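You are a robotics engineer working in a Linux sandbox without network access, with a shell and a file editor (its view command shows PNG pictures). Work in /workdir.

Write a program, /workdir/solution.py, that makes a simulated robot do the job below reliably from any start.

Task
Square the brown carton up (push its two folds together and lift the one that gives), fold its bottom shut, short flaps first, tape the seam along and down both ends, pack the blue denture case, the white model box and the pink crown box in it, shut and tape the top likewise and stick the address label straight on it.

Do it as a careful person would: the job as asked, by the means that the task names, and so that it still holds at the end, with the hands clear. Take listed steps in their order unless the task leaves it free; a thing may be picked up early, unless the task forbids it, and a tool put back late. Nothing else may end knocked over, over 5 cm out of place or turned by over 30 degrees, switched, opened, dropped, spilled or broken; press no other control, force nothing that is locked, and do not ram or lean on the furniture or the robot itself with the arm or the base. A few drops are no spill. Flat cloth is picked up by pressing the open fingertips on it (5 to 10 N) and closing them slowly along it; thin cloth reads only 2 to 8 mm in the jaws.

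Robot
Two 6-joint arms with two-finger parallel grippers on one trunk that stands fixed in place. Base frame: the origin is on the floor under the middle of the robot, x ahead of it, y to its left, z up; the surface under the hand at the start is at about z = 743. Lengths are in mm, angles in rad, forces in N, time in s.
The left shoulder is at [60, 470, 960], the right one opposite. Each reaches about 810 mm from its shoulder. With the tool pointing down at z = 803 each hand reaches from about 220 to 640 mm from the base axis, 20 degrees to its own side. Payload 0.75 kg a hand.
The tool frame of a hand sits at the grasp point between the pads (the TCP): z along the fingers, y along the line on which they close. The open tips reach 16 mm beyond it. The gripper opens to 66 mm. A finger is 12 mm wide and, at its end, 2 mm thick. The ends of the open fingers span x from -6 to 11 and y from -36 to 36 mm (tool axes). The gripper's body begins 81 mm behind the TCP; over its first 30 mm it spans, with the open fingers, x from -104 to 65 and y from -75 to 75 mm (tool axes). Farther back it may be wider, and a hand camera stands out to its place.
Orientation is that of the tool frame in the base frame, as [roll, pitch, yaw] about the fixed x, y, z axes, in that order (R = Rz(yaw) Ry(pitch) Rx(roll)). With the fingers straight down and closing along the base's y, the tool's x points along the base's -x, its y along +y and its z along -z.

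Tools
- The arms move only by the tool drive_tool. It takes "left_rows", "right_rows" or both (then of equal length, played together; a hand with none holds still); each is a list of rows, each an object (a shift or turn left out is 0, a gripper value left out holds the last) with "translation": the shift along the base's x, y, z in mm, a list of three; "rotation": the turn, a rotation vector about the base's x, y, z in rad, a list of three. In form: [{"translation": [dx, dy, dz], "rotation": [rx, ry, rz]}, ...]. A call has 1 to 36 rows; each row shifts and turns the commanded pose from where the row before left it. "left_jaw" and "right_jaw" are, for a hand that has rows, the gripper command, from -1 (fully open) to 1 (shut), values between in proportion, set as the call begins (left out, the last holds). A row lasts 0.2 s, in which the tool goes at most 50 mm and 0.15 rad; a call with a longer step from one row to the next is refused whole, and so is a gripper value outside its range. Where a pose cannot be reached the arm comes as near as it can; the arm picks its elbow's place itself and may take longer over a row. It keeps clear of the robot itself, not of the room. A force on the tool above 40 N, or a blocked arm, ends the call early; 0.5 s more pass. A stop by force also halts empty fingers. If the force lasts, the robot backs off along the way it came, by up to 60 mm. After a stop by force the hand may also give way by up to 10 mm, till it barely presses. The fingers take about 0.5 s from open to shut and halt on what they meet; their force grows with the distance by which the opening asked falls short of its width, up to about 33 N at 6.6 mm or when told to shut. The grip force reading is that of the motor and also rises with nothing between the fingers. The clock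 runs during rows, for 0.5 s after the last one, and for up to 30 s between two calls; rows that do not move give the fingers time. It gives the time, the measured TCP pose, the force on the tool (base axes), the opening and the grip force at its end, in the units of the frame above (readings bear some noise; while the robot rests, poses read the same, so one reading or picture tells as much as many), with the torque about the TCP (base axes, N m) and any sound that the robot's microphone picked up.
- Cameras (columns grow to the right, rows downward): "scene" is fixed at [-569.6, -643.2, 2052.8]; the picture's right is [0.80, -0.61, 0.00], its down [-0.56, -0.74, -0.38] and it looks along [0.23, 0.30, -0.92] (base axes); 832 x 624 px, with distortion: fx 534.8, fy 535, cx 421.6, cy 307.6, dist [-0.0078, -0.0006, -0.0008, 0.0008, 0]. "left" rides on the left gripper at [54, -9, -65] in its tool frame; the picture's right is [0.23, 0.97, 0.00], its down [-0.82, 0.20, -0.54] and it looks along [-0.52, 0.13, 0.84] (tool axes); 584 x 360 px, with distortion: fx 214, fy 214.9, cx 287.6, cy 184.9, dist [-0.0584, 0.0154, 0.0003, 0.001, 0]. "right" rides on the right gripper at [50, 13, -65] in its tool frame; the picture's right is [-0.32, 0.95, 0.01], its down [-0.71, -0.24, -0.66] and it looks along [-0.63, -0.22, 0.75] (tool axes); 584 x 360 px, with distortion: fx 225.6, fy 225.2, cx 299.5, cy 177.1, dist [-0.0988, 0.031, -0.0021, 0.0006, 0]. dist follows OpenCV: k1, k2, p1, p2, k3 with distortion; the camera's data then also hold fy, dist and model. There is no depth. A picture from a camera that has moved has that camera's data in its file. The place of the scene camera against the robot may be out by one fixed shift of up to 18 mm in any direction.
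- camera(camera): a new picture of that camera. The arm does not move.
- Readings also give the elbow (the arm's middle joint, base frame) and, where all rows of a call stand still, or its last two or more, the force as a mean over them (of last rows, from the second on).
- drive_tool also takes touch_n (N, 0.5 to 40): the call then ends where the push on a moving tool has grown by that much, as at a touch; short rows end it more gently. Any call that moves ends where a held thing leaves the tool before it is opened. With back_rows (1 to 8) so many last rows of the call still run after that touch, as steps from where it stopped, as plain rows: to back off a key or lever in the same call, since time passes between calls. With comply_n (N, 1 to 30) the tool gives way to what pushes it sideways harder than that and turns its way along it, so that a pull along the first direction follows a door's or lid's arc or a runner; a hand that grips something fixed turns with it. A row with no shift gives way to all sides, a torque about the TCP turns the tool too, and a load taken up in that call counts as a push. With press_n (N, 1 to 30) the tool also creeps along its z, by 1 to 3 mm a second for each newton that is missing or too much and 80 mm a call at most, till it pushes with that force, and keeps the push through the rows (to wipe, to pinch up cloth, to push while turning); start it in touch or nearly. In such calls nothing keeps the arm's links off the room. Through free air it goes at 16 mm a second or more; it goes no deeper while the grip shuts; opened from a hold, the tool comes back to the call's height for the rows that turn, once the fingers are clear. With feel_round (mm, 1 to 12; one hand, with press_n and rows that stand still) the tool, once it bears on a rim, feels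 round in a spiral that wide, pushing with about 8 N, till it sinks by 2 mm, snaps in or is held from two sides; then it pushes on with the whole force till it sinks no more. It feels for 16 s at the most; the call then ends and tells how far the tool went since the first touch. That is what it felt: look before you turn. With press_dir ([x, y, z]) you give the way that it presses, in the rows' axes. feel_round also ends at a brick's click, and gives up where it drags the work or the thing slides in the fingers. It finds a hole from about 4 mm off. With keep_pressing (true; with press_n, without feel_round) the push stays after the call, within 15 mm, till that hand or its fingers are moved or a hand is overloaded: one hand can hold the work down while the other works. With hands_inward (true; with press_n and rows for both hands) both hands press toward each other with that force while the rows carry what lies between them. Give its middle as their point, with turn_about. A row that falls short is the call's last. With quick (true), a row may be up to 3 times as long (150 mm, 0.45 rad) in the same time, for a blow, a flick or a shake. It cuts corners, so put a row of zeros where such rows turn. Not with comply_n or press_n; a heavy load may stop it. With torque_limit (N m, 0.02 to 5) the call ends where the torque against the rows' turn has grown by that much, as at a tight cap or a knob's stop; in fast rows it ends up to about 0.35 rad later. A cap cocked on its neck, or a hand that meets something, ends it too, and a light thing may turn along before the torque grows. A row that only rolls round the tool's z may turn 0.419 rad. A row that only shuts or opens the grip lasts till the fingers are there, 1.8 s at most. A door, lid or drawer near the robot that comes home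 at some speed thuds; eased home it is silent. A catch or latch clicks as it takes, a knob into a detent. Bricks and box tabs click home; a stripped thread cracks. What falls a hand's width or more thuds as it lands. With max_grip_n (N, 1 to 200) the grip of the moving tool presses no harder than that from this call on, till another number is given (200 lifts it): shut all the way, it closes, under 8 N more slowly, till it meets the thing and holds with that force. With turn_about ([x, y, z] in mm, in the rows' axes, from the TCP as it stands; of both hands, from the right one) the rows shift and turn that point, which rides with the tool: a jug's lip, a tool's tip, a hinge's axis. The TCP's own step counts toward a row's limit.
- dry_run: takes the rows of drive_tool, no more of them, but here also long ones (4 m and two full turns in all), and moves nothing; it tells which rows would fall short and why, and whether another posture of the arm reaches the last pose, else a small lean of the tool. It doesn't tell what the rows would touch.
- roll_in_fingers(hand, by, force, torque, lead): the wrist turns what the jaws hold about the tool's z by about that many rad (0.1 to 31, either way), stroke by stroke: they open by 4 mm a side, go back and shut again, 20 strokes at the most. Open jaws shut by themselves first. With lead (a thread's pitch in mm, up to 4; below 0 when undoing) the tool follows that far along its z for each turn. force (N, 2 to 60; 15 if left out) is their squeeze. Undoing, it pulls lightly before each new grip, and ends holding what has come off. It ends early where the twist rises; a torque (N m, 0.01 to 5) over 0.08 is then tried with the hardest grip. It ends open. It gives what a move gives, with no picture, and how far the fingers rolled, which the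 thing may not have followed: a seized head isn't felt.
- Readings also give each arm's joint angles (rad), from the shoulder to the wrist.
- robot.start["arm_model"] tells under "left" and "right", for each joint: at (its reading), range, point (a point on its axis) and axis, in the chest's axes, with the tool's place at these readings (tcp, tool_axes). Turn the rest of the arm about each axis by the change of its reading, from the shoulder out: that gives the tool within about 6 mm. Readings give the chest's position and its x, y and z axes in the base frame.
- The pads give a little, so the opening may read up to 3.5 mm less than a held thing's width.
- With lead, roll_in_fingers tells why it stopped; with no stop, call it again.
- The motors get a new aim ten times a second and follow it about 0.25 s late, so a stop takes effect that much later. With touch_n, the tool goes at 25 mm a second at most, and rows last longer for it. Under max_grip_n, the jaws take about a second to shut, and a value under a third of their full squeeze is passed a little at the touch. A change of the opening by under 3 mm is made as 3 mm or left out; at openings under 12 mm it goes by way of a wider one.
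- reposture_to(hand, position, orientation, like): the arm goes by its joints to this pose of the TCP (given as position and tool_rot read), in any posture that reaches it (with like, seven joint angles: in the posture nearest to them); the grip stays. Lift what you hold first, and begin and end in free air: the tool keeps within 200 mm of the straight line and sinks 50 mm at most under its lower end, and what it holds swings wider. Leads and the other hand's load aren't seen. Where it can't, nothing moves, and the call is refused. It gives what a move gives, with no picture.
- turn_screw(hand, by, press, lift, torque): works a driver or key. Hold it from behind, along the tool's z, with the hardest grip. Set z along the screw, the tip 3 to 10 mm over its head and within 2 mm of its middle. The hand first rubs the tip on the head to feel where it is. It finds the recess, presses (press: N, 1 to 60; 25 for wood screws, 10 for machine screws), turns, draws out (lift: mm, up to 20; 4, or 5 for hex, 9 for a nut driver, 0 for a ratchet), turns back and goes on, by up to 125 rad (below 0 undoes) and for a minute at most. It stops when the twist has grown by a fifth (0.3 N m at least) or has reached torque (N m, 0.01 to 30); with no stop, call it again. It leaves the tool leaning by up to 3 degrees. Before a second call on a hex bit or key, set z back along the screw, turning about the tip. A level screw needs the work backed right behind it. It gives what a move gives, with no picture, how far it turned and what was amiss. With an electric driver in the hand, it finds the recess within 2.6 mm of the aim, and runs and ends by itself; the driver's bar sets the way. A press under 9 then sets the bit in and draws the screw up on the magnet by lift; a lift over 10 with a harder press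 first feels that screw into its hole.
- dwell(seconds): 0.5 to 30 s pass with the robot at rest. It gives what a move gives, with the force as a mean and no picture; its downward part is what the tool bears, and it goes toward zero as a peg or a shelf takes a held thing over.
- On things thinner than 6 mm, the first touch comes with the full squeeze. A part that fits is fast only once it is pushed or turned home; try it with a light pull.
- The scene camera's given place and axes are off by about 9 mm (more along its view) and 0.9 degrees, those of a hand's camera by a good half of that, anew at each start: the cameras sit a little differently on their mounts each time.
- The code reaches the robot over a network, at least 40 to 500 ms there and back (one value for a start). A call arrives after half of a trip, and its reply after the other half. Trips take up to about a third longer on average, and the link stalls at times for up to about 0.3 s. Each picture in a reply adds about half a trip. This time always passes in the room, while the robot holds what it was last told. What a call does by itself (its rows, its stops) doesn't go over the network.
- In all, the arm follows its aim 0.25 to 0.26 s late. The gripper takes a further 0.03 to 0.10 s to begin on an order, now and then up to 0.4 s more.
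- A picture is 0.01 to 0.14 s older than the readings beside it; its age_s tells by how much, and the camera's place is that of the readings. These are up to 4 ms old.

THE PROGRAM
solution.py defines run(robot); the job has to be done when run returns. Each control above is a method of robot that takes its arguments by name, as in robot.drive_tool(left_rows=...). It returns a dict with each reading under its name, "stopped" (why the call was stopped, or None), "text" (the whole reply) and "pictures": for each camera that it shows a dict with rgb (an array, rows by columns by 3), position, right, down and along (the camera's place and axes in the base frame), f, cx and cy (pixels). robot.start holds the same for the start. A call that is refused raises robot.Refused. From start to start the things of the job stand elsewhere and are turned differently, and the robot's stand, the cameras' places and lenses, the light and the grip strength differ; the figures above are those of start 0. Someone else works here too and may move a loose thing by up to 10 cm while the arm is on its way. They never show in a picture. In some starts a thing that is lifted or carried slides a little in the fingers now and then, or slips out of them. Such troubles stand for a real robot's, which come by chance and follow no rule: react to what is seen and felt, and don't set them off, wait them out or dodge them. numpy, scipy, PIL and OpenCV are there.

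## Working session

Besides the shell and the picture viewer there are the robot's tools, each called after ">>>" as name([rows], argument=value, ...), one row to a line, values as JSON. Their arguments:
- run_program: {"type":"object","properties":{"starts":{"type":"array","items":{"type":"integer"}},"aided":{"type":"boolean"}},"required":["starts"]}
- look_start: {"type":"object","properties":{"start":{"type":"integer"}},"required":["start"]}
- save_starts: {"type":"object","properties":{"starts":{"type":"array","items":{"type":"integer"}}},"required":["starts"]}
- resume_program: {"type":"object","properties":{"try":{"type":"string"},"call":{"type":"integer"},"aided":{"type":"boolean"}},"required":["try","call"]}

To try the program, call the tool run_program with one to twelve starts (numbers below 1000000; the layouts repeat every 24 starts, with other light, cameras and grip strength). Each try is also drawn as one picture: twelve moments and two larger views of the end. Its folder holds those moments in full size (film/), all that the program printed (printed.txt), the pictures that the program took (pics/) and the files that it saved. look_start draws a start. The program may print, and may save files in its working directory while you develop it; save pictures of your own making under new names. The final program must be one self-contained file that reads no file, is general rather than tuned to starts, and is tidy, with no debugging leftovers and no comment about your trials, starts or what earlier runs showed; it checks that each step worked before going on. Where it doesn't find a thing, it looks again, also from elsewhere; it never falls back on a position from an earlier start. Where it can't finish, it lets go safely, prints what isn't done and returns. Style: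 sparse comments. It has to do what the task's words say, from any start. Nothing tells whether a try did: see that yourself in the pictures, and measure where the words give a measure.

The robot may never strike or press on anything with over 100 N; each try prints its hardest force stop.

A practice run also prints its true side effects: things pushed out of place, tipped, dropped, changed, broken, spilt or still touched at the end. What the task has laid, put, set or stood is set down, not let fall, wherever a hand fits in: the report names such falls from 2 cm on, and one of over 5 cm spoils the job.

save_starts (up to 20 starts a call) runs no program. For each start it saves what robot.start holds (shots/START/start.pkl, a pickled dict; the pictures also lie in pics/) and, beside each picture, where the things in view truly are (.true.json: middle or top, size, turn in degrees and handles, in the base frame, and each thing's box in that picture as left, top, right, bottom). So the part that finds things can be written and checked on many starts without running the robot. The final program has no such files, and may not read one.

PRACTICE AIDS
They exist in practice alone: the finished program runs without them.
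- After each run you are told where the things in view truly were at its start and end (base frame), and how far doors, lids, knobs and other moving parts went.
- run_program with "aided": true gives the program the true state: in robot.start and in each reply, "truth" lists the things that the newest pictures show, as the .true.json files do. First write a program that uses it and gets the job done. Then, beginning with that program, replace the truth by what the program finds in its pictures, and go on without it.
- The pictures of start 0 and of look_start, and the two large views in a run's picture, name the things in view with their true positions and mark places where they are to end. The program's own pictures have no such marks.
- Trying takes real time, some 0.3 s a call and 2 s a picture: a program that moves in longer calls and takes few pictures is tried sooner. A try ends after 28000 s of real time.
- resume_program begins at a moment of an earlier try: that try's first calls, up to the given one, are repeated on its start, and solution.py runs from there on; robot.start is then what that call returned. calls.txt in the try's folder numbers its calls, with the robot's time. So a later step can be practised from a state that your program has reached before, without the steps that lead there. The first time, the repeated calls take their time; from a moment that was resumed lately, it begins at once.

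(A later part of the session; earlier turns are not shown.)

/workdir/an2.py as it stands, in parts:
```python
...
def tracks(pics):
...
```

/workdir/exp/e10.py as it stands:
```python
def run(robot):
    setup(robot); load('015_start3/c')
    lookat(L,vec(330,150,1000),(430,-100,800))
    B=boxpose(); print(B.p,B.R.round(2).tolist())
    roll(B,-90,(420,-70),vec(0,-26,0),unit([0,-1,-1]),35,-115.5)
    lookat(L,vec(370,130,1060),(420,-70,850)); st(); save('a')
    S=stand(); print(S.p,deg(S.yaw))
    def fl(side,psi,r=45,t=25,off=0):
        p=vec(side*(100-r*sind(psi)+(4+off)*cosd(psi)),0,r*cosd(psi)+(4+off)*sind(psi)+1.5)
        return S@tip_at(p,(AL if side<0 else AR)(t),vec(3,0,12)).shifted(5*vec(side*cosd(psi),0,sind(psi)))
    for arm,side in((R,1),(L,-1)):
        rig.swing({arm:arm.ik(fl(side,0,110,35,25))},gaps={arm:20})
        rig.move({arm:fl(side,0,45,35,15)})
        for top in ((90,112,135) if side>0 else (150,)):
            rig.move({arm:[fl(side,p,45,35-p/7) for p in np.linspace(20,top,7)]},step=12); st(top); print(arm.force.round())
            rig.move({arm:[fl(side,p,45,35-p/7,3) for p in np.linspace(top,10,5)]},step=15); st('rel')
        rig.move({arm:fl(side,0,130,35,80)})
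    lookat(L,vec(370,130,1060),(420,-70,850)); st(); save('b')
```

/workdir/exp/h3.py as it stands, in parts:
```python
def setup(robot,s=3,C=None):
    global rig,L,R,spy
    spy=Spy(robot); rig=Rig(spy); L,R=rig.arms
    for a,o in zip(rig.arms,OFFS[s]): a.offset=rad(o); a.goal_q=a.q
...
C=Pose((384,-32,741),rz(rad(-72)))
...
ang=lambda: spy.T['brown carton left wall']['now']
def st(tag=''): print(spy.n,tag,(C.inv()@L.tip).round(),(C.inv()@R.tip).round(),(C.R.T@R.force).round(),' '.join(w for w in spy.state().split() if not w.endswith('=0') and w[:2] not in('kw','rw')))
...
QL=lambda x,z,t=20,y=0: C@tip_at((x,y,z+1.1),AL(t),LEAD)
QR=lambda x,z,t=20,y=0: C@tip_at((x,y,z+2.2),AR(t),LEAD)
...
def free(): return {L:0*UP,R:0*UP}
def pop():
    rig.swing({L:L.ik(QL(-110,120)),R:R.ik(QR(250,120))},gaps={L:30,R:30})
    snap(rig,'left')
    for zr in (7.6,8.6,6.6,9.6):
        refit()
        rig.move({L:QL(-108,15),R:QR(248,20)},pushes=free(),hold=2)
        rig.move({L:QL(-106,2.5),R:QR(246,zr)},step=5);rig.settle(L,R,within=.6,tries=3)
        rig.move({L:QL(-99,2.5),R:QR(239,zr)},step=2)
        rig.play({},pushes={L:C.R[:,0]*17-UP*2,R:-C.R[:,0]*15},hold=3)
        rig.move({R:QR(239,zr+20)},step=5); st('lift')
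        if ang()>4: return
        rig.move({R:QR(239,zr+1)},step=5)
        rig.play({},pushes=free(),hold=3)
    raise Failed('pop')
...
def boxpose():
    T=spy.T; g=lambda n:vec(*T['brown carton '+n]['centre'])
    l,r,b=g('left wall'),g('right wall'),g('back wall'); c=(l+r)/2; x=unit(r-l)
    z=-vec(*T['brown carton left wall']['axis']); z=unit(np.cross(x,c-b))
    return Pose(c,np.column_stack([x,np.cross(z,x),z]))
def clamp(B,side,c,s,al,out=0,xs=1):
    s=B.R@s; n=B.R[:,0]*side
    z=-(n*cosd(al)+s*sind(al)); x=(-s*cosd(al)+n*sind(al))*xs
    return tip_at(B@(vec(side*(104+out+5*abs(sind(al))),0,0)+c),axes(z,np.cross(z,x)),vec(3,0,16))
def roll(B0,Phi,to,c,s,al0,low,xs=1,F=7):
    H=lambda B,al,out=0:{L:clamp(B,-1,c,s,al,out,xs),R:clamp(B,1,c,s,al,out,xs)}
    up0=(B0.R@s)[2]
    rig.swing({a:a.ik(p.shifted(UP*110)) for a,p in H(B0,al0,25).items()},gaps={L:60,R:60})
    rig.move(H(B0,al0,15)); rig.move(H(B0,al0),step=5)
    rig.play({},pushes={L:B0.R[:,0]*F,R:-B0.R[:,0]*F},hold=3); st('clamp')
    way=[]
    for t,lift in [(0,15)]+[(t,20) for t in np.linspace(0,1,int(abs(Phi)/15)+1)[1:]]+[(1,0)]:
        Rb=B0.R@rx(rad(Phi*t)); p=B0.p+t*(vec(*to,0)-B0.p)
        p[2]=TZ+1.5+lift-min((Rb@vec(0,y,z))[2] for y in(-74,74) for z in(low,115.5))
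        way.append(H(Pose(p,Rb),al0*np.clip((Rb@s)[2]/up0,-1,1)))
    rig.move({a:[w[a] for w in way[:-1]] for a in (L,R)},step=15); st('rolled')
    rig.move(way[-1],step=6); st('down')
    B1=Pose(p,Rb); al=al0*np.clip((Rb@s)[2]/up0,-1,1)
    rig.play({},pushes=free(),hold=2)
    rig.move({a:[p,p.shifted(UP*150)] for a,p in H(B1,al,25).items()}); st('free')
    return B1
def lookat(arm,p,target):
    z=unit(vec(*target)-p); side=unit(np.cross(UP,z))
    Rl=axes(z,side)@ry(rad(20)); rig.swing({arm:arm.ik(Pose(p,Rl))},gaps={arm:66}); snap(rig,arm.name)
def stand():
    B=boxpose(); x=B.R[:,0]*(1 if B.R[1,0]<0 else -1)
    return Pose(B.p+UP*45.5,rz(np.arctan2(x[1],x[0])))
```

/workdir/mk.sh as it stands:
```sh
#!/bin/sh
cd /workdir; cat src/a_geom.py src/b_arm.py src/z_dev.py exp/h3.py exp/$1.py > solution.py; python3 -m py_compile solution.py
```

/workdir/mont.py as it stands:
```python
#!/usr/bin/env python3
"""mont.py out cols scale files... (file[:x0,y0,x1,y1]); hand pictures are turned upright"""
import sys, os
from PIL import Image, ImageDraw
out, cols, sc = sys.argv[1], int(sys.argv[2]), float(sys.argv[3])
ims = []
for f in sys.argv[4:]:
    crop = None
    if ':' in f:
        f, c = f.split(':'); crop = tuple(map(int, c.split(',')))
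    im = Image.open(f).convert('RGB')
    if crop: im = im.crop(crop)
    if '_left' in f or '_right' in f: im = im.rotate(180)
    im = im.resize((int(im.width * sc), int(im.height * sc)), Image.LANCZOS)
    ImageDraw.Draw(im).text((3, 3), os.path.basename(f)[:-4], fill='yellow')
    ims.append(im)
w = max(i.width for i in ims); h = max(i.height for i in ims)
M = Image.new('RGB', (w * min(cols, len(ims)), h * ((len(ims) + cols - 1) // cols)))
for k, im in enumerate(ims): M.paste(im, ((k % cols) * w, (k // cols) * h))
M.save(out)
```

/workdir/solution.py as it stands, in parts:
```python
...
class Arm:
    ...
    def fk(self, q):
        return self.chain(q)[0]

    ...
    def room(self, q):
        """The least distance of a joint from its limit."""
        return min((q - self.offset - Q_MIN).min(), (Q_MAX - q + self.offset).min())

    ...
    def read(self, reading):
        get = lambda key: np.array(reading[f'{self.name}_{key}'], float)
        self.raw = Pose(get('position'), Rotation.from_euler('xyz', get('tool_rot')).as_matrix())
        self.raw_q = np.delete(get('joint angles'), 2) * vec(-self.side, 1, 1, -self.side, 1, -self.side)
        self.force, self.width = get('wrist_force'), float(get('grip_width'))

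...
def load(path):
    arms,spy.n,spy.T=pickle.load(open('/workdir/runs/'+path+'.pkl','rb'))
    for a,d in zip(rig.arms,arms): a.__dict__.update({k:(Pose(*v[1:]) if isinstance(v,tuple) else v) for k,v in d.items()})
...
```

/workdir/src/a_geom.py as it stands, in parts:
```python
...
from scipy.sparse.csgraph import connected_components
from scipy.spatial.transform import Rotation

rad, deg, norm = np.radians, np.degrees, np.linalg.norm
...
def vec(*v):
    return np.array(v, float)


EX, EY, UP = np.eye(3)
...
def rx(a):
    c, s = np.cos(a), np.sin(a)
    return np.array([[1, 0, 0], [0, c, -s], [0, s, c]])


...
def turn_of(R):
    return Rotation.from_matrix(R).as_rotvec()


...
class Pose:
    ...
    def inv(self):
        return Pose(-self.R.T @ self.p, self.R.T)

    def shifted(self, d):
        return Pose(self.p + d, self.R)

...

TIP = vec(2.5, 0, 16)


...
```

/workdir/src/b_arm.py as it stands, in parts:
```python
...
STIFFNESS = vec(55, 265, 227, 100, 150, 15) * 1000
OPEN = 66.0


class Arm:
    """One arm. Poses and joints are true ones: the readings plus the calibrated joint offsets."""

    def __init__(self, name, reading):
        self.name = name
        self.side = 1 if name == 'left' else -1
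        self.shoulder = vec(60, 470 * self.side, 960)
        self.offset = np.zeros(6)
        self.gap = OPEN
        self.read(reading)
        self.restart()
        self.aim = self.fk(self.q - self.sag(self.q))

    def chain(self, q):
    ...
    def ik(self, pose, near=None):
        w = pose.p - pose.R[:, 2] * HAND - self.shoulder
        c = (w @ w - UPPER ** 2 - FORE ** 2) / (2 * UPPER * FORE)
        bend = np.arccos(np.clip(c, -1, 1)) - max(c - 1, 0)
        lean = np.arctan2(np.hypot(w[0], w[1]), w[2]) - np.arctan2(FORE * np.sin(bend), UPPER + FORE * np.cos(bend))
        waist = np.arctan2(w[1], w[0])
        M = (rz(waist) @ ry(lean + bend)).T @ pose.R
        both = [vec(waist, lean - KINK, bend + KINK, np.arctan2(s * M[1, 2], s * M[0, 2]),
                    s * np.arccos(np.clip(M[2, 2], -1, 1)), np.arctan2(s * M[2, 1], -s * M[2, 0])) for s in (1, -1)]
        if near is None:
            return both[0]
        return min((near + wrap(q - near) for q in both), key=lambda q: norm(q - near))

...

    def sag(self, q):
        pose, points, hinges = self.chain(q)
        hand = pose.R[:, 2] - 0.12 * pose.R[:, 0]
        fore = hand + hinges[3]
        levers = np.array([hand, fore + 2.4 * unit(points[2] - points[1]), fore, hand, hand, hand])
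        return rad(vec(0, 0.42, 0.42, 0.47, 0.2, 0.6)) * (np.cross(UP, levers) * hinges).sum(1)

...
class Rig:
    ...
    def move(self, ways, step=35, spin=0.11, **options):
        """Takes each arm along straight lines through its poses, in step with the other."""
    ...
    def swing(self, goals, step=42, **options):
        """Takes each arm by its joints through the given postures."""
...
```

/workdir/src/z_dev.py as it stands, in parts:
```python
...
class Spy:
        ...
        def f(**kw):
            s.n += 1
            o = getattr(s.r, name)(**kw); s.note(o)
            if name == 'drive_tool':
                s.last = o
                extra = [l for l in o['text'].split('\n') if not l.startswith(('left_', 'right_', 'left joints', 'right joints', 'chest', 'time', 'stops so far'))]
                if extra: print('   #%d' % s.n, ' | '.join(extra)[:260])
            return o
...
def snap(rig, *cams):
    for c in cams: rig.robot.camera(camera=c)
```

>>> resume_program(try="015_start3", call=32, aided=true)

```text
start 3: the program crashed; ended at 76 s after 3 calls; force stops 2, the hardest at 40 N; side effects: none; picture: runs/016_start3/film.png
truly, at the start (base frame, mm): brown carton middle [384.0, -32.0, 743.0], turned -72.0 degrees; blue denture case middle [373.0, 136.0, 761.0], turned 132.0 degrees; brown carton inside top [347.0, -44.0, 815.0], turned -72.0 degrees; white model box middle [559.0, 181.0, 765.0], turned -59.0 degrees; pink crown box middle [458.0, 172.0, 754.0], turned 147.0 degrees; address label middle [696.0, 163.0, 816.0], turned -87.0 degrees; brown carton back bottom flap middle [351.0, -190.0, 752.0], turned to 0.0 degrees (shut 90.0, open 0.0); brown carton front bottom flap middle [307.0, -57.0, 743.0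], turned to 0.0 degrees (shut 90.0, open 0.0); brown carton left bottom flap middle [301.0, -28.0, 749.0], turned to 0.0 degrees (shut 90.0, open 0.0); brown carton back wall middle [428.0, -164.0, 752.0], turned to 178.0 degrees (shut 90.0, open 0.0); brown carton left wall middle [375.0, -3.0, 749.0], turned to 2.0 degrees (shut 90.0, open 0.0); brown carton right bottom flap middle [365.0, -217.0, 745.0], turned to -0.0 degrees (shut 90.0, open 0.0); brown carton left top flap middle [448.0, 21.0, 749.0], turned to 0.0 degrees (shut 90.0, open 0.0); brown carton right wall middle [438.0, -193.0, 745.0], turned to 2.0 degrees (shut 90.0, open 0.0); brown carton back top flap middle [506.0, -139.0, 752.0], turned to 0.0 degrees (shut 90.0, open 0.0); brown carton front top flap middle [461.0, -6.0, 743.0], turned to 0.0 degrees (shut 90.0, open 0.0)
truly, at the end (base frame, mm): brown carton middle [431.0, -98.0, 743.0], turned -73.0 degrees; blue denture case middle [381.0, 145.0, 761.0], turned 136.0 degrees; white model box middle [559.0, 181.0, 765.0], turned -59.0 degrees; pink crown box middle [458.0, 172.0, 754.0], turned 147.0 degrees; address label middle [696.0, 163.0, 816.0], turned -87.0 degrees; brown carton right wall middle [461.0, -197.0, 815.0], turned to 89.1 degrees (shut 90.0, open 0.0); brown carton left wall middle [401.0, -2.0, 815.0], turned to 89.1 degrees (shut 90.0, open 0.0); brown carton back wall middle [431.0, -100.0, 887.0], turned to 90.9 degrees (shut 90.0, open 0.0); brown carton left bottom flap middle [327.0, -25.0, 815.0], turned to 0.0 degrees (shut 90.0, open 0.0); brown carton right bottom flap middle [387.0, -219.0, 815.0], turned to -0.0 degrees (shut 90.0, open 0.0); brown carton right top flap middle [535.0, -174.0, 815.0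], turned to 0.2 degrees (shut 90.0, open 0.0); brown carton left top flap middle [475.0, 21.0, 815.0], turned to 0.0 degrees (shut 90.0, open 0.0); brown carton back bottom flap middle [354.0, -124.0, 887.0], turned to 0.0 degrees (shut 90.0, open 0.0); brown carton back top flap middle [509.0, -76.0, 887.0], turned to 0.0 degrees (shut 90.0, open 0.0); red tape gun middle [450.0, -368.0, 770.0], turned 13.0 degrees; brown carton front bottom flap middle [353.0, -122.0, 743.0], turned to 0.9 degrees (shut 90.0, open 0.0)
truly, parts that move: brown carton back bottom flap turns from 90 (shut) to 0 (open) degrees: 0 at the start, 0 to 0 on the way, 0 at the end; brown carton front bottom flap turns from 90 (shut) to 0 (open) degrees: 0 at the start, 0 to 0.9 on the way, 0.9 at the end; brown carton left bottom flap turns from 90 (shut) to 0 (open) degrees: 0 at the start, 0 to 0 on the way, 0 at the end; brown carton back wall turns from 90 (shut) to 0 (open) degrees: 178 at the start, 45 to 178 on the way, 90.9 at the end; brown carton left wall turns from 90 (shut) to 0 (open) degrees: 2 at the start, 2 to 135 on the way, 89.1 at the end; brown carton right bottom flap turns from 90 (shut) to 0 (open) degrees: -0 at the start, -0 to -0 on the way, -0 at the end; brown carton left top flap turns from 90 (shut) to 0 (open) degrees: 0 at the start, 0 to 0 on the way, 0 at the end; brown carton right wall turns from 90 (shut) to 0 (open) degrees: 2 at the start, 2 to 135 on the way, 89.1 at the end
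[431.  -99.5 815. ] [[0.29, 0.0, 0.96], [-0.96, 0.0, 0.29], [0.0, -1.0, 0.0]]
Traceback (most recent call last):
  File "solution.py", line 402, in run
    roll(B,-90,(420,-70),vec(0,-26,0),unit([0,-1,-1]),35,-115.5)
    ~~~~^^^^^^^^^^^^^^^^^^^^^^^^^^^^^^^^^^^^^^^^^^^^^^^^^^^^^^^^
  File "solution.py", line 379, in roll
    rig.move(H(B0,al0,15)); rig.move(H(B0,al0),step=5)
    ~~~~~~~~^^^^^^^^^^^^^^
  File "solution.py", line 262, in move
    raise Failed(f'the {arm.name} arm does not reach {b.p.round()}')
<run_path>.Failed: the right arm does not reach [ 462. -229.  849.]
```

```bash
cd /workdir; cat > dry.py <<'EOF'
"""kinematic dry run of solution.py (experiments)"""
import pickle,runpy,sys,os,numpy as np
os.chdir('/tmp')
g={}; exec(compile(open('/workdir/solution.py').read(),'solution.py','exec'),g)
class Fake:
    Refused=Exception
    start=pickle.load(open('/workdir/shots/3/start.pkl','rb'))
    def camera(s,**k): return {}
    def dwell(s,**k): return {}
def play(self,tracks,pushes=None,gaps=None,hold=0,**o):
    for a,t in tracks.items():
        r=[a.room(q) for q in t]; i=int(np.argmin(r)); j=abs(np.diff([a.goal_q]+t,axis=0)).max()
        if r[i]<.12 or j>.3 or '-v' in sys.argv: print('   ',a.name,'room %.2f jump %.2f'%(r[i],j),np.degrees(t[i]).round(),'end',np.degrees(t[-1]).round())
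        a.goal_q=t[-1]; a.raw_q=t[-1]-a.offset; a.raw=a.fk(a.raw_q)
    return True
g['Rig'].play=play
if '-s' not in sys.argv: g['st']=lambda *a:None
g['run'](Fake())
EOF
python3 dry.py -v 2>&1 | tail -20
```

```text
    left room 0.77 jump 0.14 [-36.  -8. 134. -68.  30.  91.] end [-44.  -5. 114. -20.  42.  36.]
[431.  -99.5 815. ] [[0.29, 0.0, 0.96], [-0.96, 0.0, 0.29], [0.0, -1.0, 0.0]]
    left room 0.45 jump 0.15 [ -57.   14.  116.  149.   19. -104.] end [ -57.   14.  116.  149.   19. -104.]
    right room -0.04 jump 0.14 [   8.   17.  112.   80.   62. -174.] end [   8.   17.  112.   80.   62. -174.]
Traceback (most recent call last):
  File "/workdir/dry.py", line 18, in <module>
    g['run'](Fake())
    ~~~~~~~~^^^^^^^^
  File "solution.py", line 402, in run
    roll(B,-90,(420,-70),vec(0,-26,0),unit([0,-1,-1]),35,-115.5)
    ~~~~^^^^^^^^^^^^^^^^^^^^^^^^^^^^^^^^^^^^^^^^^^^^^^^^^^^^^^^^
  File "solution.py", line 379, in roll
    rig.move(H(B0,al0,15)); rig.move(H(B0,al0),step=5)
    ~~~~~~~~^^^^^^^^^^^^^^
  File "solution.py", line 262, in move
    raise Failed(f'the {arm.name} arm does not reach {b.p.round()}')
Failed: the right arm does not reach [ 462. -229.  849.]
```

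```bash
cd /workdir; sed -i 's/{L:clamp(B,-1,c,s,al,out,xs),R:clamp(B,1,c,s,al,out,xs)}/{L:clamp(B,-1,c,s,al,out,xs[0]),R:clamp(B,1,c,s,al,out,xs[1])}/; s/low,xs=1,F=7/low,xs=(1,1),F=7/' exp/h3.py; sed -i 's/35,-115.5)/35,-115.5,(1,-1))/' exp/e10.py; ./mk.sh e10; python3 dry.py -v 2>&1 | head -30
```

```text
    left room 0.77 jump 0.14 [-36.  -8. 134. -68.  30.  91.] end [-44.  -5. 114. -20.  42.  36.]
[431.  -99.5 815. ] [[0.29, 0.0, 0.96], [-0.96, 0.0, 0.29], [0.0, -1.0, 0.0]]
    left room 0.45 jump 0.15 [ -57.   14.  116.  149.   19. -104.] end [ -57.   14.  116.  149.   19. -104.]
    right room 0.89 jump 0.08 [ 18.  19.  87.  23.  75. -91.] end [  7.  18. 111.  80.  63.   6.]
    left room 0.21 jump 0.10 [ -58.   32.  116.  162.   35. -119.] end [ -58.   32.  116.  162.   35. -119.]
    right room 0.63 jump 0.09 [  9.  34. 113.  91.  60. -14.] end [  9.  34. 113.  91.  60. -14.]
    left room 0.23 jump 0.02 [ -58.   32.  115.  161.   34. -118.] end [ -58.   33.  112.  160.   33. -117.]
    right room 0.63 jump 0.01 [ 10.  34. 113.  92.  60. -14.] end [ 11.  33. 113.  93.  59. -14.]
Traceback (most recent call last):
  File "/workdir/dry.py", line 18, in <module>
    g['run'](Fake())
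    ~~~~~~~~^^^^^^^^
  File "solution.py", line 402, in run
    roll(B,-90,(420,-70),vec(0,-26,0),unit([0,-1,-1]),35,-115.5,(1,-1))
    ~~~~^^^^^^^^^^^^^^^^^^^^^^^^^^^^^^^^^^^^^^^^^^^^^^^^^^^^^^^^^^^^^^^
  File "solution.py", line 386, in roll
    rig.move({a:[w[a] for w in way[:-1]] for a in (L,R)},step=15); st('rolled')
    ~~~~~~~~^^^^^^^^^^^^^^^^^^^^^^^^^^^^^^^^^^^^^^^^^^^^^^^^^^^^^
  File "solution.py", line 262, in move
    raise Failed(f'the {arm.name} arm does not reach {b.p.round()}')
Failed: the left arm does not reach [395.  19. 899.]
```

```bash
cd /workdir; python3 - <<'EOF'
s=open('src/a_geom.py').read()
s=s.replace('''TIP = vec(2.5, 0, 16)
''','''class Block:
    def __init__(self, pose, size):
        self.pose, self.size = pose, np.array(size, float)

    def distance(self, points):
        d = abs((points - self.pose.p) @ self.pose.R) - self.size / 2
        return norm(np.maximum(d, 0), axis=-1) + np.minimum(d.max(-1), 0)


def clearance(balls, things):
    """The least gap between balls (rows of x, y, z, radius) and blocks or other balls."""
    balls = np.reshape(balls, (-1, 4))
    gaps = [t.distance(balls[:, :3]) if isinstance(t, Block) else (cdist(balls[:, :3], t[:, :3]) - t[:, 3]).min(1)
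            for t in things]
    return min([(g - balls[:, 3]).min() for g in gaps], default=999)


def carried(pose, balls):
    return np.column_stack([pose @ balls[:, :3], balls[:, 3]])


TIP = vec(2.5, 0, 16)
''').replace("from scipy.spatial.transform","from scipy.spatial.distance import cdist\nfrom scipy.spatial.transform")
open('src/a_geom.py','w').write(s)
s=open('src/b_arm.py').read()
s=s.replace('''OPEN = 66.0
''','''OPEN = 66.0
FINGER = vec((3, 2, 11, 5), (3, 5, 0, 8), (3, 9, -17, 12), (3, 15, -40, 18), (3, 21, -68, 23))
PALM = vec((0, 30, -100, 23), (0, -30, -100, 23), (0, 0, -105, 28), (0, 0, -150, 34), (0, 0, -200, 38),
           (48, 0, -72, 22), (-80, 0, -112, 27), (-50, 0, -118, 22))
''')
s=s.replace('''        self.gap = OPEN
        self.read''','''        self.gap, self.load = OPEN, np.zeros((0, 4))
        self.read''')
s=s.replace('''        if near is None:
            return both[0]
''','''        if near is None:
            return both
''')
s=s.replace('''    def sag(self, q):''','''    def balls(self, q, gap=None):
        pose, points, _ = self.chain(q)
        finger = FINGER + vec(0, (self.gap if gap is None else gap) / 2, 0, 0)
        links = np.vstack([np.linspace(points[1], points[2], 5), np.linspace(points[2], points[3], 8)])
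        return np.vstack([carried(pose, np.vstack([finger, finger * vec(1, -1, 1, 1), PALM, self.load])),
                          np.column_stack([links, np.full(len(links), 36)])])

    def plan(self, poses, things=(), gap=None):
        """The better way through the poses: its margin (mm) to things, limits and wrist flips, and its postures."""
        found = []
        for q in self.ik(poses[0]):
            track = [q]
            for pose in poses[1:]:
                track.append(self.ik(pose, track[-1]))
            flips = [abs(b - a)[3] - 2.5 * norm(turn_of(v.R @ u.R.T)) - norm(v.p - u.p) / 150
                     for a, b, u, v in zip(track, track[1:], poses, poses[1:])]
            margin = min(100 * min(map(self.room, track)), 40 - 60 * max(flips, default=0))
            found.append((min(margin, 25) - norm(q - self.goal_q), margin, track))
        _, margin, track = max(found, key=lambda f: f[0])
        if margin > 0 and things:
            margin = min(margin, clearance([self.balls(q, gap) for q in track], things))
        elif margin <= 0:
            margin -= 100
        return margin, track

    def sag(self, q):''')
open('src/b_arm.py','w').write(s)
s=open('exp/h3.py').read()
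s=s.replace("rig.swing({L:L.ik(QL(-110,120)),R:R.ik(QR(250,120))}","rig.swing({L:L.ik(QL(-110,120))[0],R:R.ik(QR(250,120))[0]}")
s=s.replace("rig.swing({arm:arm.ik(Pose(p,Rl))}","rig.swing({arm:arm.plan([Pose(p,Rl)])[1][0]}")
a=s.index("    rig.swing({a:a.ik(p.shifted"); b=s.index("    way=[]"); c=s.index("    rig.move({a:[w[a] for w in way[:-1]]")
s=s[:a]+s[b:c]+s[a:b].replace("a.ik(p.shifted(UP*110))","a.plan([p.shifted(UP*110),p]+[w[a] for w in way])[1][0]")+s[c:]
s+='''
def qerr(): print('qerr',*[deg(a.q-a.goal_q).round() for a in rig.arms])
'''
s=s.replace("st('clamp')","st('clamp');qerr()").replace("st('rolled')","st('rolled');qerr()")
open('exp/h3.py','w').write(s)
s=open('exp/e10.py').read()
s=s.replace("arm.ik(fl(side,0,110,35,25))","arm.plan([fl(side,0,110,35,25),fl(side,0,45,35,25),fl(side,135,45,15)])[1][0]")
s=s.replace("rig.move({arm:fl(side,0,130,35,80)})","rig.move({arm:fl(side,0,130,35,40)})")
open('exp/e10.py','w').write(s)
EOF
./mk.sh e10; python3 dry.py 2>&1 | head -30
```

```text
[431.  -99.5 815. ] [[0.29, 0.0, 0.96], [-0.96, 0.0, 0.29], [0.0, -1.0, 0.0]]
qerr [0. 0. 0. 0. 0. 0.] [0. 0. 0. 0. 0. 0.]
    left room 0.57 jump 0.50 [ -31.   37.   94.   95.  -58. -106.] end [ -31.   37.   94.   95.  -58. -106.]
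qerr [0. 0. 0. 0. 0. 0.] [0. 0. 0. 0. 0. 0.]
saved a at call 34
[431.  -99.5 860.5] -72.89727103094764
[ 1.  1. -3.]
[ 1.  1. -3.]
[ 1.  1. -3.]
[ 2. -2.  1.]
saved b at call 35
```

>>> resume_program(try="015_start3", call=32, aided=true)

```text
start 3: the program ran to its end; ended at 136 s after 28 calls; force stops 0; side effects: none; picture: runs/017_start3/film.png
truly, at the start (base frame, mm): brown carton middle [384.0, -32.0, 743.0], turned -72.0 degrees; blue denture case middle [373.0, 136.0, 761.0], turned 132.0 degrees; brown carton inside top [347.0, -44.0, 815.0], turned -72.0 degrees; white model box middle [559.0, 181.0, 765.0], turned -59.0 degrees; pink crown box middle [458.0, 172.0, 754.0], turned 147.0 degrees; address label middle [696.0, 163.0, 816.0], turned -87.0 degrees; brown carton back bottom flap middle [351.0, -190.0, 752.0], turned to 0.0 degrees (shut 90.0, open 0.0); brown carton front bottom flap middle [307.0, -57.0, 743.0], turned to 0.0 degrees (shut 90.0, open 0.0); brown carton left bottom flap middle [301.0, -28.0, 749.0], turned to 0.0 degrees (shut 90.0, open 0.0); brown carton back wall middle [428.0, -164.0, 752.0], turned to 178.0 degrees (shut 90.0, open 0.0); brown carton left wall middle [375.0, -3.0, 749.0], turned to 2.0 degrees (shut 90.0, open 0.0); brown carton right bottom flap middle [365.0, -217.0, 745.0], turned to -0.0 degrees (shut 90.0, open 0.0); brown carton left top flap middle [448.0, 21.0, 749.0], turned to 0.0 degrees (shut 90.0, open 0.0); brown carton right wall middle [438.0, -193.0, 745.0], turned to 2.0 degrees (shut 90.0, open 0.0); brown carton back top flap middle [506.0, -139.0, 752.0], turned to 0.0 degrees (shut 90.0, open 0.0); brown carton front top flap middle [461.0, -6.0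, 743.0], turned to 0.0 degrees (shut 90.0, open 0.0)
truly, at the end (base frame, mm): brown carton middle [385.0, 82.0, 743.0], turned -77.0 degrees; brown carton inside top [346.0, 73.0, 815.0], turned -77.0 degrees; white model box middle [559.0, 181.0, 765.0], turned -59.0 degrees; address label middle [696.0, 163.0, 816.0], turned -87.0 degrees; brown carton back wall middle [403.0, 6.0, 863.0], turned to 123.9 degrees (shut 90.0, open 0.0); brown carton back bottom flap middle [324.0, -13.0, 863.0], turned to 0.0 degrees (shut 90.0, open 0.0); brown carton back top flap middle [482.0, 25.0, 862.0], turned to 1.2 degrees (shut 90.0, open 0.0); brown carton right wall middle [417.0, -55.0, 802.0], turned to 56.1 degrees (shut 90.0, open 0.0); brown carton right top flap middle [493.0, -38.0, 801.0], turned to -1.4 degrees (shut 90.0, open 0.0); brown carton left wall middle [370.0, 143.0, 804.0], turned to 56.1 degrees (shut 90.0, open 0.0); brown carton right bottom flap middle [342.0, -73.0, 802.0], turned to -0.0 degrees (shut 90.0, open 0.0); brown carton left bottom flap middle [295.0, 125.0, 804.0], turned to 0.0 degrees (shut 90.0, open 0.0); brown carton left top flap middle [446.0, 160.0, 804.0], turned to 0.0 degrees (shut 90.0, open 0.0); red tape gun middle [450.0, -368.0, 770.0], turned 13.0 degrees; carton leaflet middle [752.0, -158.0, 874.0], turned -92.0 degrees; brown carton front bottom flap middle [306.0, 63.0, 743.0], turned to 0.9 degrees (shut 90.0, open 0.0)
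truly, parts that move: brown carton back bottom flap turns from 90 (shut) to 0 (open) degrees: 0 at the start, 0 to 0 on the way, 0 at the end; brown carton front bottom flap turns from 90 (shut) to 0 (open) degrees: 0 at the start, 0 to 0.9 on the way, 0.9 at the end; brown carton left bottom flap turns from 90 (shut) to 0 (open) degrees: 0 at the start, 0 to 0 on the way, 0 at the end; brown carton back wall turns from 90 (shut) to 0 (open) degrees: 178 at the start, 85 to 178 on the way, 123.9 at the end; brown carton left wall turns from 90 (shut) to 0 (open) degrees: 2 at the start, 2 to 95 on the way, 56.1 at the end; brown carton right bottom flap turns from 90 (shut) to 0 (open) degrees: -0 at the start, -0 to -0 on the way, -0 at the end; brown carton left top flap turns from 90 (shut) to 0 (open) degrees: 0 at the start, 0 to 0 on the way, 0 at the end; brown carton right wall turns from 90 (shut) to 0 (open) degrees: 2 at the start, 2 to 95 on the way, 56.1 at the end
[431.  -99.5 815. ] [[0.29, 0.0, 0.96], [-0.96, 0.0, 0.29], [0.0, -1.0, 0.0]]
38 clamp [-20.  31. 108.] [194.  28. 108.] [14.  5. -2.] C=[433, -101, 744] y-71 t1 lw=88
qerr [ 1. -0. -2.  2.  1. -1.] [-1. -2. -1. -2. -1.  3.]
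39 rolled [-42.  41. 151.] [120.  45. 176.] [-1. -5. 18.] C=[432, -93, 743] y-69 t0 kt=10 lw=94
qerr [-2. -1. -2. -1.  1. -1.] [ 4. -0. -6.  4.  3.  2.]
40 down [-42.  42. 130.] [118.  50. 173.] [-1. -7. 28.] C=[431, -93, 745] y-69 t2 kt=14 lw=95
42 free [-74.  54. 276.] [179.  49. 284.] [ -1. -12.  -2.] C=[408, -33, 743] y-71 t0 kt=1 lw=60 rt=-1
44  [-144.   40.  313.] [179.  49. 287.] [-1. -6. -0.] C=[408, -33, 743] y-71 t0 kt=1 lw=60 rt=-1
saved a at call 44
[419.5 -65.5 851.5] -71.3871145456676
47 90 [-144.   39.  313.] [ 98.  30. 131.] [ 3. -8.  2.] C=[408, -28, 743] y-71 t0 ft=1 kt=1 lw=58 rt=-1
[-6. -5.  2.]
48 rel [-144.   39.  313.] [143.  26. 163.] [-1.  5. -2.] C=[408, -27, 743] y-71 t0 ft=1 kt=1 lw=60 rt=-1
49 112 [-144.   39.  313.] [ 98.  30. 113.] [ 4. -7.  3.] C=[402, 0, 743] y-72 t0 ft=1 kt=1 lw=45 rt=-1
[-5. -6.  3.]
50 rel [-144.   39.  313.] [145.  27. 163.] [-2. 10. -1.] C=[401, 0, 743] y-72 t0 ft=1 kt=1 lw=60 rt=-1
51 135 [-144.   39.  313.] [106.  31.  95.] [1. 1. 4.] C=[397, 31, 743] y-73 t0 ft=1 kt=1 lw=36 rt=-1
[ 2. -1.  4.]
52 rel [-144.   39.  313.] [144.  28. 164.] [-2. 10. -1.] C=[397, 33, 743] y-74 t0 kt=1 lw=58 rt=-1
56 150 [-13.  25.  88.] [189.  29. 248.] [-1.  1. -4.] C=[385, 81, 743] y-77 t0 ft=1 kt=1 lw=33 rt=-1
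[ 2. -1.  3.]
57 rel [-47.  25. 165.] [189.  29. 248.] [ 0.  1. -4.] C=[385, 82, 743] y-77 t0 kt=1 lw=56 rt=-1
60  [-145.   39.  312.] [189.  29. 248.] [ 0.  1. -4.] C=[385, 82, 743] y-77 t0 kt=1 lw=56 rt=-1
saved b at call 60
```

```bash
cd /workdir; ls runs/017_start3/film runs/017_start3/pics; cd runs/017_start3; ../../mont.py ../../v/a.png 4 1.7 $(for f in film/0[0-7]*; do echo $f:480,150,720,430; done)
```

```text
runs/017_start3/film:
00_68s.png
01_77s.png
02_86s.png
03_86s.png
04_97s.png
05_105s.png
06_111s.png
07_120s.png
08_127s.png
09_127s.png
10_134s.png
11_136s.png

runs/017_start3/pics:
045_left.json
045_left.png
058_left.json
058_left.png
079_left.json
079_left.png
```

View /workdir/v/a.png

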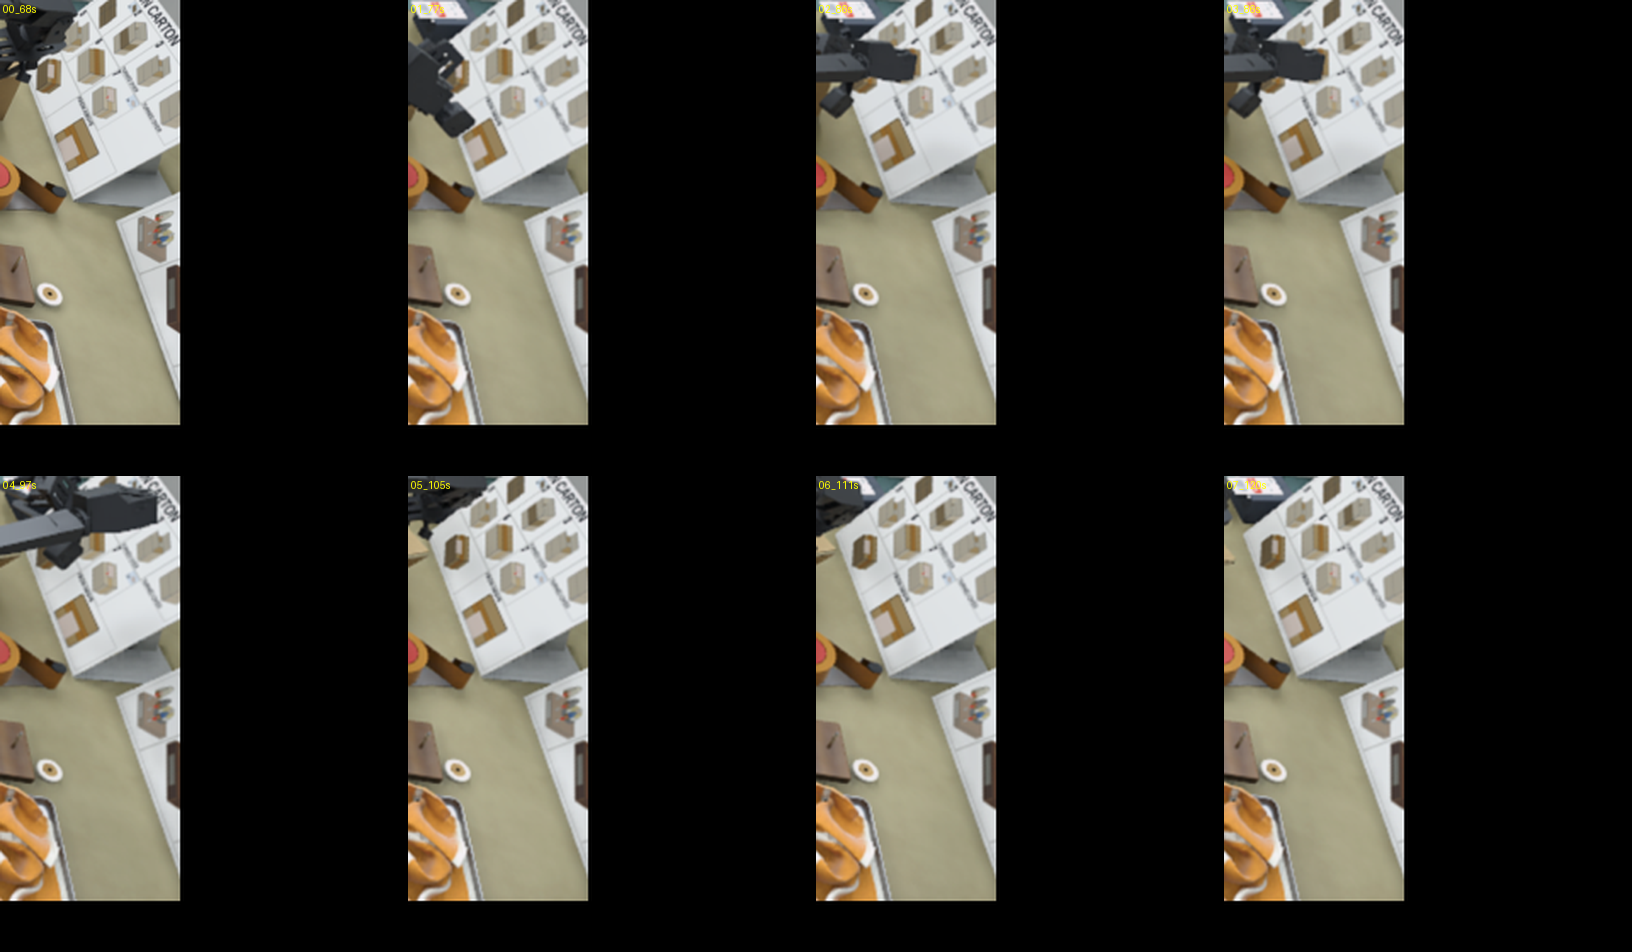

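```bash
cd /workdir; python3 -c "
from PIL import Image;print(Image.open('runs/017_start3/film/01_77s.png').size)"
python3 - <<'EOF'
s=open('exp/h3.py').read()
s=s.replace("    rig.move({a:[w[a] for w in way[:-1]] for a in (L,R)},step=15); st('rolled');qerr()","""    snap(rig,'right','left')
    for i,w in enumerate(way[:-1]):
        rig.move(w,step=15); st('r'); print('      LF',(C.R.T@L.force).round())
        if i==2: snap(rig,'right','left')""")
open('exp/h3.py','w').write(s)
s=open('exp/e10.py').read()
s=s.replace("    S=stand()","    if spy.T['brown carton']['tilt']<80: return\n    S=stand()")
open('exp/e10.py','w').write(s)
EOF
./mk.sh e10
```

```text
(640, 400)
```

>>> resume_program(try="015_start3", call=32, aided=true)

```text
start 3: the program ran to its end; ended at 138 s after 38 calls; force stops 0; side effects: none; picture: runs/018_start3/film.png
truly, at the start (base frame, mm): brown carton middle [384.0, -32.0, 743.0], turned -72.0 degrees; blue denture case middle [373.0, 136.0, 761.0], turned 132.0 degrees; brown carton inside top [347.0, -44.0, 815.0], turned -72.0 degrees; white model box middle [559.0, 181.0, 765.0], turned -59.0 degrees; pink crown box middle [458.0, 172.0, 754.0], turned 147.0 degrees; address label middle [696.0, 163.0, 816.0], turned -87.0 degrees; brown carton back bottom flap middle [351.0, -190.0, 752.0], turned to 0.0 degrees (shut 90.0, open 0.0); brown carton front bottom flap middle [307.0, -57.0, 743.0], turned to 0.0 degrees (shut 90.0, open 0.0); brown carton left bottom flap middle [301.0, -28.0, 749.0], turned to 0.0 degrees (shut 90.0, open 0.0); brown carton back wall middle [428.0, -164.0, 752.0], turned to 178.0 degrees (shut 90.0, open 0.0); brown carton left wall middle [375.0, -3.0, 749.0],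 turned to 2.0 degrees (shut 90.0, open 0.0); brown carton right bottom flap middle [365.0, -217.0, 745.0], turned to -0.0 degrees (shut 90.0, open 0.0); brown carton left top flap middle [448.0, 21.0, 749.0], turned to 0.0 degrees (shut 90.0, open 0.0); brown carton right wall middle [438.0, -193.0, 745.0], turned to 2.0 degrees (shut 90.0, open 0.0); brown carton back top flap middle [506.0, -139.0, 752.0], turned to 0.0 degrees (shut 90.0, open 0.0); brown carton front top flap middle [461.0, -6.0, 743.0], turned to 0.0 degrees (shut 90.0, open 0.0)
truly, at the end (base frame, mm): brown carton middle [452.0, -11.0, 831.0], turned 95.0 degrees; white model box middle [559.0, 181.0, 765.0], turned -59.0 degrees; address label middle [696.0, 163.0, 816.0], turned -87.0 degrees; brown carton right top flap middle [520.0, 119.0, 916.0], turned to 1.4 degrees (shut 90.0, open 0.0); brown carton front top flap middle [533.0, -4.0, 831.0], turned to 1.3 degrees (shut 90.0, open 0.0); brown carton right wall middle [442.0, 113.0, 917.0], turned to 58.5 degrees (shut 90.0, open 0.0); brown carton front bottom flap middle [371.0, -17.0, 831.0], turned to 1.3 degrees (shut 90.0, open 0.0); brown carton right bottom flap middle [365.0, 106.0, 917.0], turned to -0.1 degrees (shut 90.0, open 0.0); brown carton back top flap middle [522.0, 139.0, 829.0], turned to -1.3 degrees (shut 90.0, open 0.0); brown carton left top flap middle [528.0, 15.0, 744.0], turned to 1.1 degrees (shut 90.0, open 0.0); carton leaflet middle [752.0, -158.0, 874.0], turned -92.0 degrees; brown carton left wall middle [451.0, 8.0, 743.0], turned to 58.5 degrees (shut 90.0, open 0.0); brown carton left bottom flap middle [374.0, 2.0, 743.0], turned to 0.1 degrees (shut 90.0, open 0.0); brown carton back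 bottom flap middle [360.0, 125.0, 829.0], turned to 0.0 degrees (shut 90.0, open 0.0); red tape gun middle [450.0, -368.0, 770.0], turned 13.0 degrees; label feeder middle [722.0, 164.0, 779.0], turned -87.0 degrees
truly, parts that move: brown carton back bottom flap turns from 90 (shut) to 0 (open) degrees: 0 at the start, 0 to 0 on the way, 0 at the end; brown carton front bottom flap turns from 90 (shut) to 0 (open) degrees: 0 at the start, 0 to 2.5 on the way, 1.3 at the end; brown carton left bottom flap turns from 90 (shut) to 0 (open) degrees: 0 at the start, 0 to 0.1 on the way, 0.1 at the end; brown carton back wall turns from 90 (shut) to 0 (open) degrees: 178 at the start, 66.9 to 178 on the way, 121.5 at the end; brown carton left wall turns from 90 (shut) to 0 (open) degrees: 2 at the start, 2 to 113.1 on the way, 58.5 at the end; brown carton right bottom flap turns from 90 (shut) to 0 (open) degrees: -0 at the start, -0.1 to -0 on the way, -0.1 at the end; brown carton left top flap turns from 90 (shut) to 0 (open) degrees: 0 at the start, -0.5 to 1.1 on the way, 1.1 at the end; brown carton right wall turns from 90 (shut) to 0 (open) degrees: 2 at the start, 2 to 113.1 on the way, 58.5 at the end
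[431.  -99.5 815. ] [[0.29, 0.0, 0.96], [-0.96, 0.0, 0.29], [0.0, -1.0, 0.0]]
38 clamp [-20.  30. 108.] [195.  27. 107.] [13.  6. -3.] C=[433, -101, 743] y-71 t0 lw=88
qerr [ 1. -0. -2.  2.  1. -1.] [-1. -2. -1. -3. -1.  4.]
41 r [-13.  17. 129.] [162.  17. 126.] [ 0.  6. -6.] C=[439, -78, 796] y-63 t32 lw=53
      LF [-1. -0. -5.]
42 r [-14.  21. 164.] [155.  23. 157.] [ 1.  1. -6.] C=[449, -80, 813] y-60 t41 lw=53
      LF [-1. -2. -5.]
43 r [-20.  28. 180.] [148.  29. 176.] [ 1. -7.  1.] C=[445, -80, 831] y-54 t44 lw=54
      LF [-1. -1. -4.]
46 r [-26.  32. 188.] [142.  33. 184.] [ 1. -8. -0.] C=[439, -77, 842] y-49 t45 lw=55
      LF [-7. -5.  2.]
47 r [-30.  36. 187.] [139.  37. 182.] [ 2. -9.  0.] C=[439, -74, 844] y-47 t47 lw=54
      LF [-9. -6.  2.]
48 r [-36.  39. 173.] [130.  39. 170.] [  1. -11.   2.] C=[488, -91, 835] y-72 t67 lw=74
      LF [-8. -6.  2.]
49 r [-47.  53. 153.] [134.  41. 159.] [  8. -17.  10.] C=[494, -96, 833] y-78 t65 fb=2 lw=92
      LF [-13.  -5.   5.]
50 down [-48.  60. 133.] [149.  47. 147.] [ 12. -14.  17.] C=[500, -100, 827] y-79 t58 fb=2 lw=106
52 free [-75.  54. 276.] [179.  50. 279.] [-1. -6. -2.] C=[490, -36, 845] y-76 t89 fb=1 lw=90
   #53 left hand out of reach, approached as far as the arm can: row 14 (row 14: the arm can't take that pose from this posture; short by 7.0 mm and 0.07 rad)
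54  [-61. 225. 386.] [179.  50. 280.] [-1. -6. -2.] C=[489, -33, 845] y104 t91 fb=1 lw=88
saved a at call 54
[471.5  37.  890. ] -75.96375653207353
57 90 [-61. 225. 386.] [ 14. 105. 170.] [  6. -14.  -2.] C=[480, -18, 843] y101 t103 fb=1 lw=77
[-11. -10.  -2.]
58 rel [-61. 225. 386.] [ 63. 101. 201.] [-3. 12.  0.] C=[480, -18, 843] y101 t103 fb=1 lw=76
59 112 [-61. 225. 386.] [ 16. 105. 141.] [-4. 13. -1.] C=[478, -15, 842] y101 t106 fb=1 lw=74
[11.  8. -1.]
60 rel [-61. 225. 386.] [ 63. 101. 200.] [-4. 15.  1.] C=[478, -14, 841] y100 t106 fb=1 lw=73
61 135 [-61. 225. 386.] [ 23. 102. 127.] [ 3. -4.  0.] C=[478, -14, 841] y100 t106 fb=1 lw=73
[-3. -4.  0.]
62 rel [-61. 225. 386.] [ 64. 102. 201.] [-3. 15.  1.] C=[478, -14, 841] y100 t106 fb=1 lw=73
66 150 [-15. 296. 196.] [107.  98. 289.] [ 0. -1. -4.] C=[453, -10, 832] y92 t121 fb=1 kt=-1 lw=58 rt=5
[ 6. -3.  0.]
67 rel [-48. 300. 280.] [107.  98. 289.] [-0. -1. -3.] C=[452, -11, 831] y95 t121 fb=1 kt=-1 lw=58 rt=1
70  [-62. 226. 386.] [107.  98. 289.] [ 1. -1. -3.] C=[452, -11, 831] y95 t121 fb=1 kt=-1 lw=58 rt=1
saved b at call 70
```

```bash
cd /workdir/runs/018_start3; ls pics/*.png; ../../mont.py ../../v/a.png 2 1.2 $(ls pics/*.png | sed -n 2,5p)
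```

```text
pics/045_left.png
pics/051_right.png
pics/052_left.png
pics/057_right.png
pics/058_left.png
pics/070_left.png
pics/091_left.png
```

View /workdir/v/a.png

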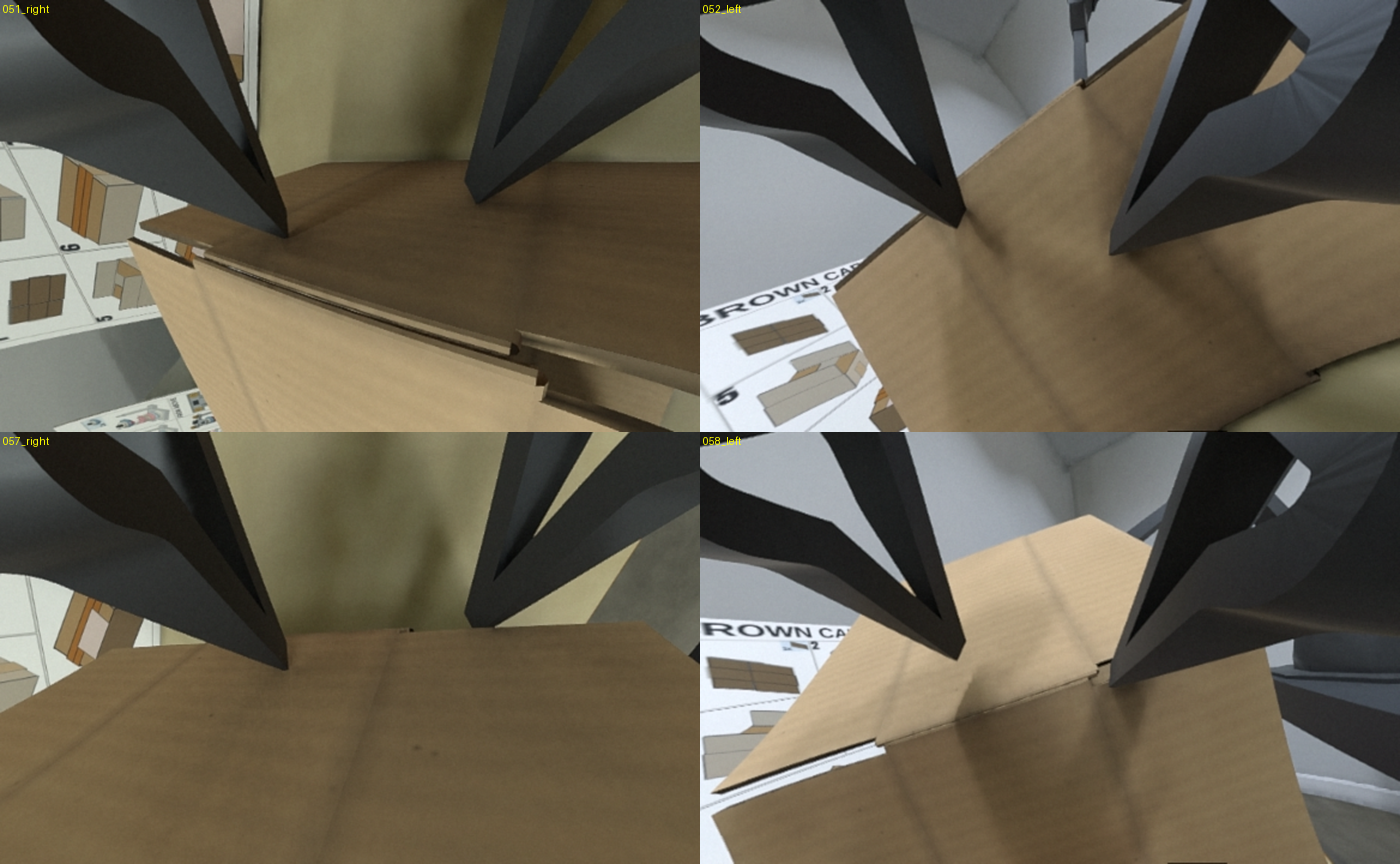

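```bash
cd /workdir; cat > exp/e11.py <<'EOF'
def run(robot):
    setup(robot); load('015_start3/c')
    lookat(L,vec(330,150,1000),(430,-100,800))
    def rep(tag):
        T=spy.T; print(tag,'tips %.0f,%.0f %.0f,%.0f'%(*(C.inv()@L.tip)[::2],*(C.inv()@R.tip)[::2]),'walls %d %d'%(T['brown carton left wall']['centre'][2]-815,T['brown carton right wall']['centre'][2]-815),'th',int(ang()))
    first=1
    for al,F,xs in ((45,2.5,(1,1)),(45,5,(1,1)),(25,2.5,(1,1)),(25,7,(1,1))):
        B=boxpose(); B.R=C.R@rx(rad(-90))
        H=lambda dz,out=0:{a:clamp(B.shifted(UP*dz),s,vec(0,-30,0),vec(0,-1,0),al,out,x) for a,s,x in((L,-1,xs[0]),(R,1,xs[1]))}
        if first: rig.swing({a:a.plan([p,H(0)[a]])[1][0] for a,p in H(110,25).items()},gaps={L:60,R:60}); first=0
        rig.move(H(0,15)); rig.move(H(0),step=5)
        rig.play({},pushes={L:B.R[:,0]*F,R:-B.R[:,0]*F},hold=3); rep('clamp %d %d'%(al,F))
        for dz in (4,8,14,25,0):
            rig.move(H(dz),step=3); rep(' %d'%dz)
            if abs(ang()-88)>10 and dz: rig.move(H(0),step=5); break
        rig.move(H(0,15),pushes=free()); rep(' off')
EOF
./mk.sh e11; python3 dry.py | grep -v tips
```

```text
    left room 0.37 jump 0.44 [ -45.   32.  112. -134.   36.  153.] end [ -45.   32.  112. -134.   36.  153.]
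```

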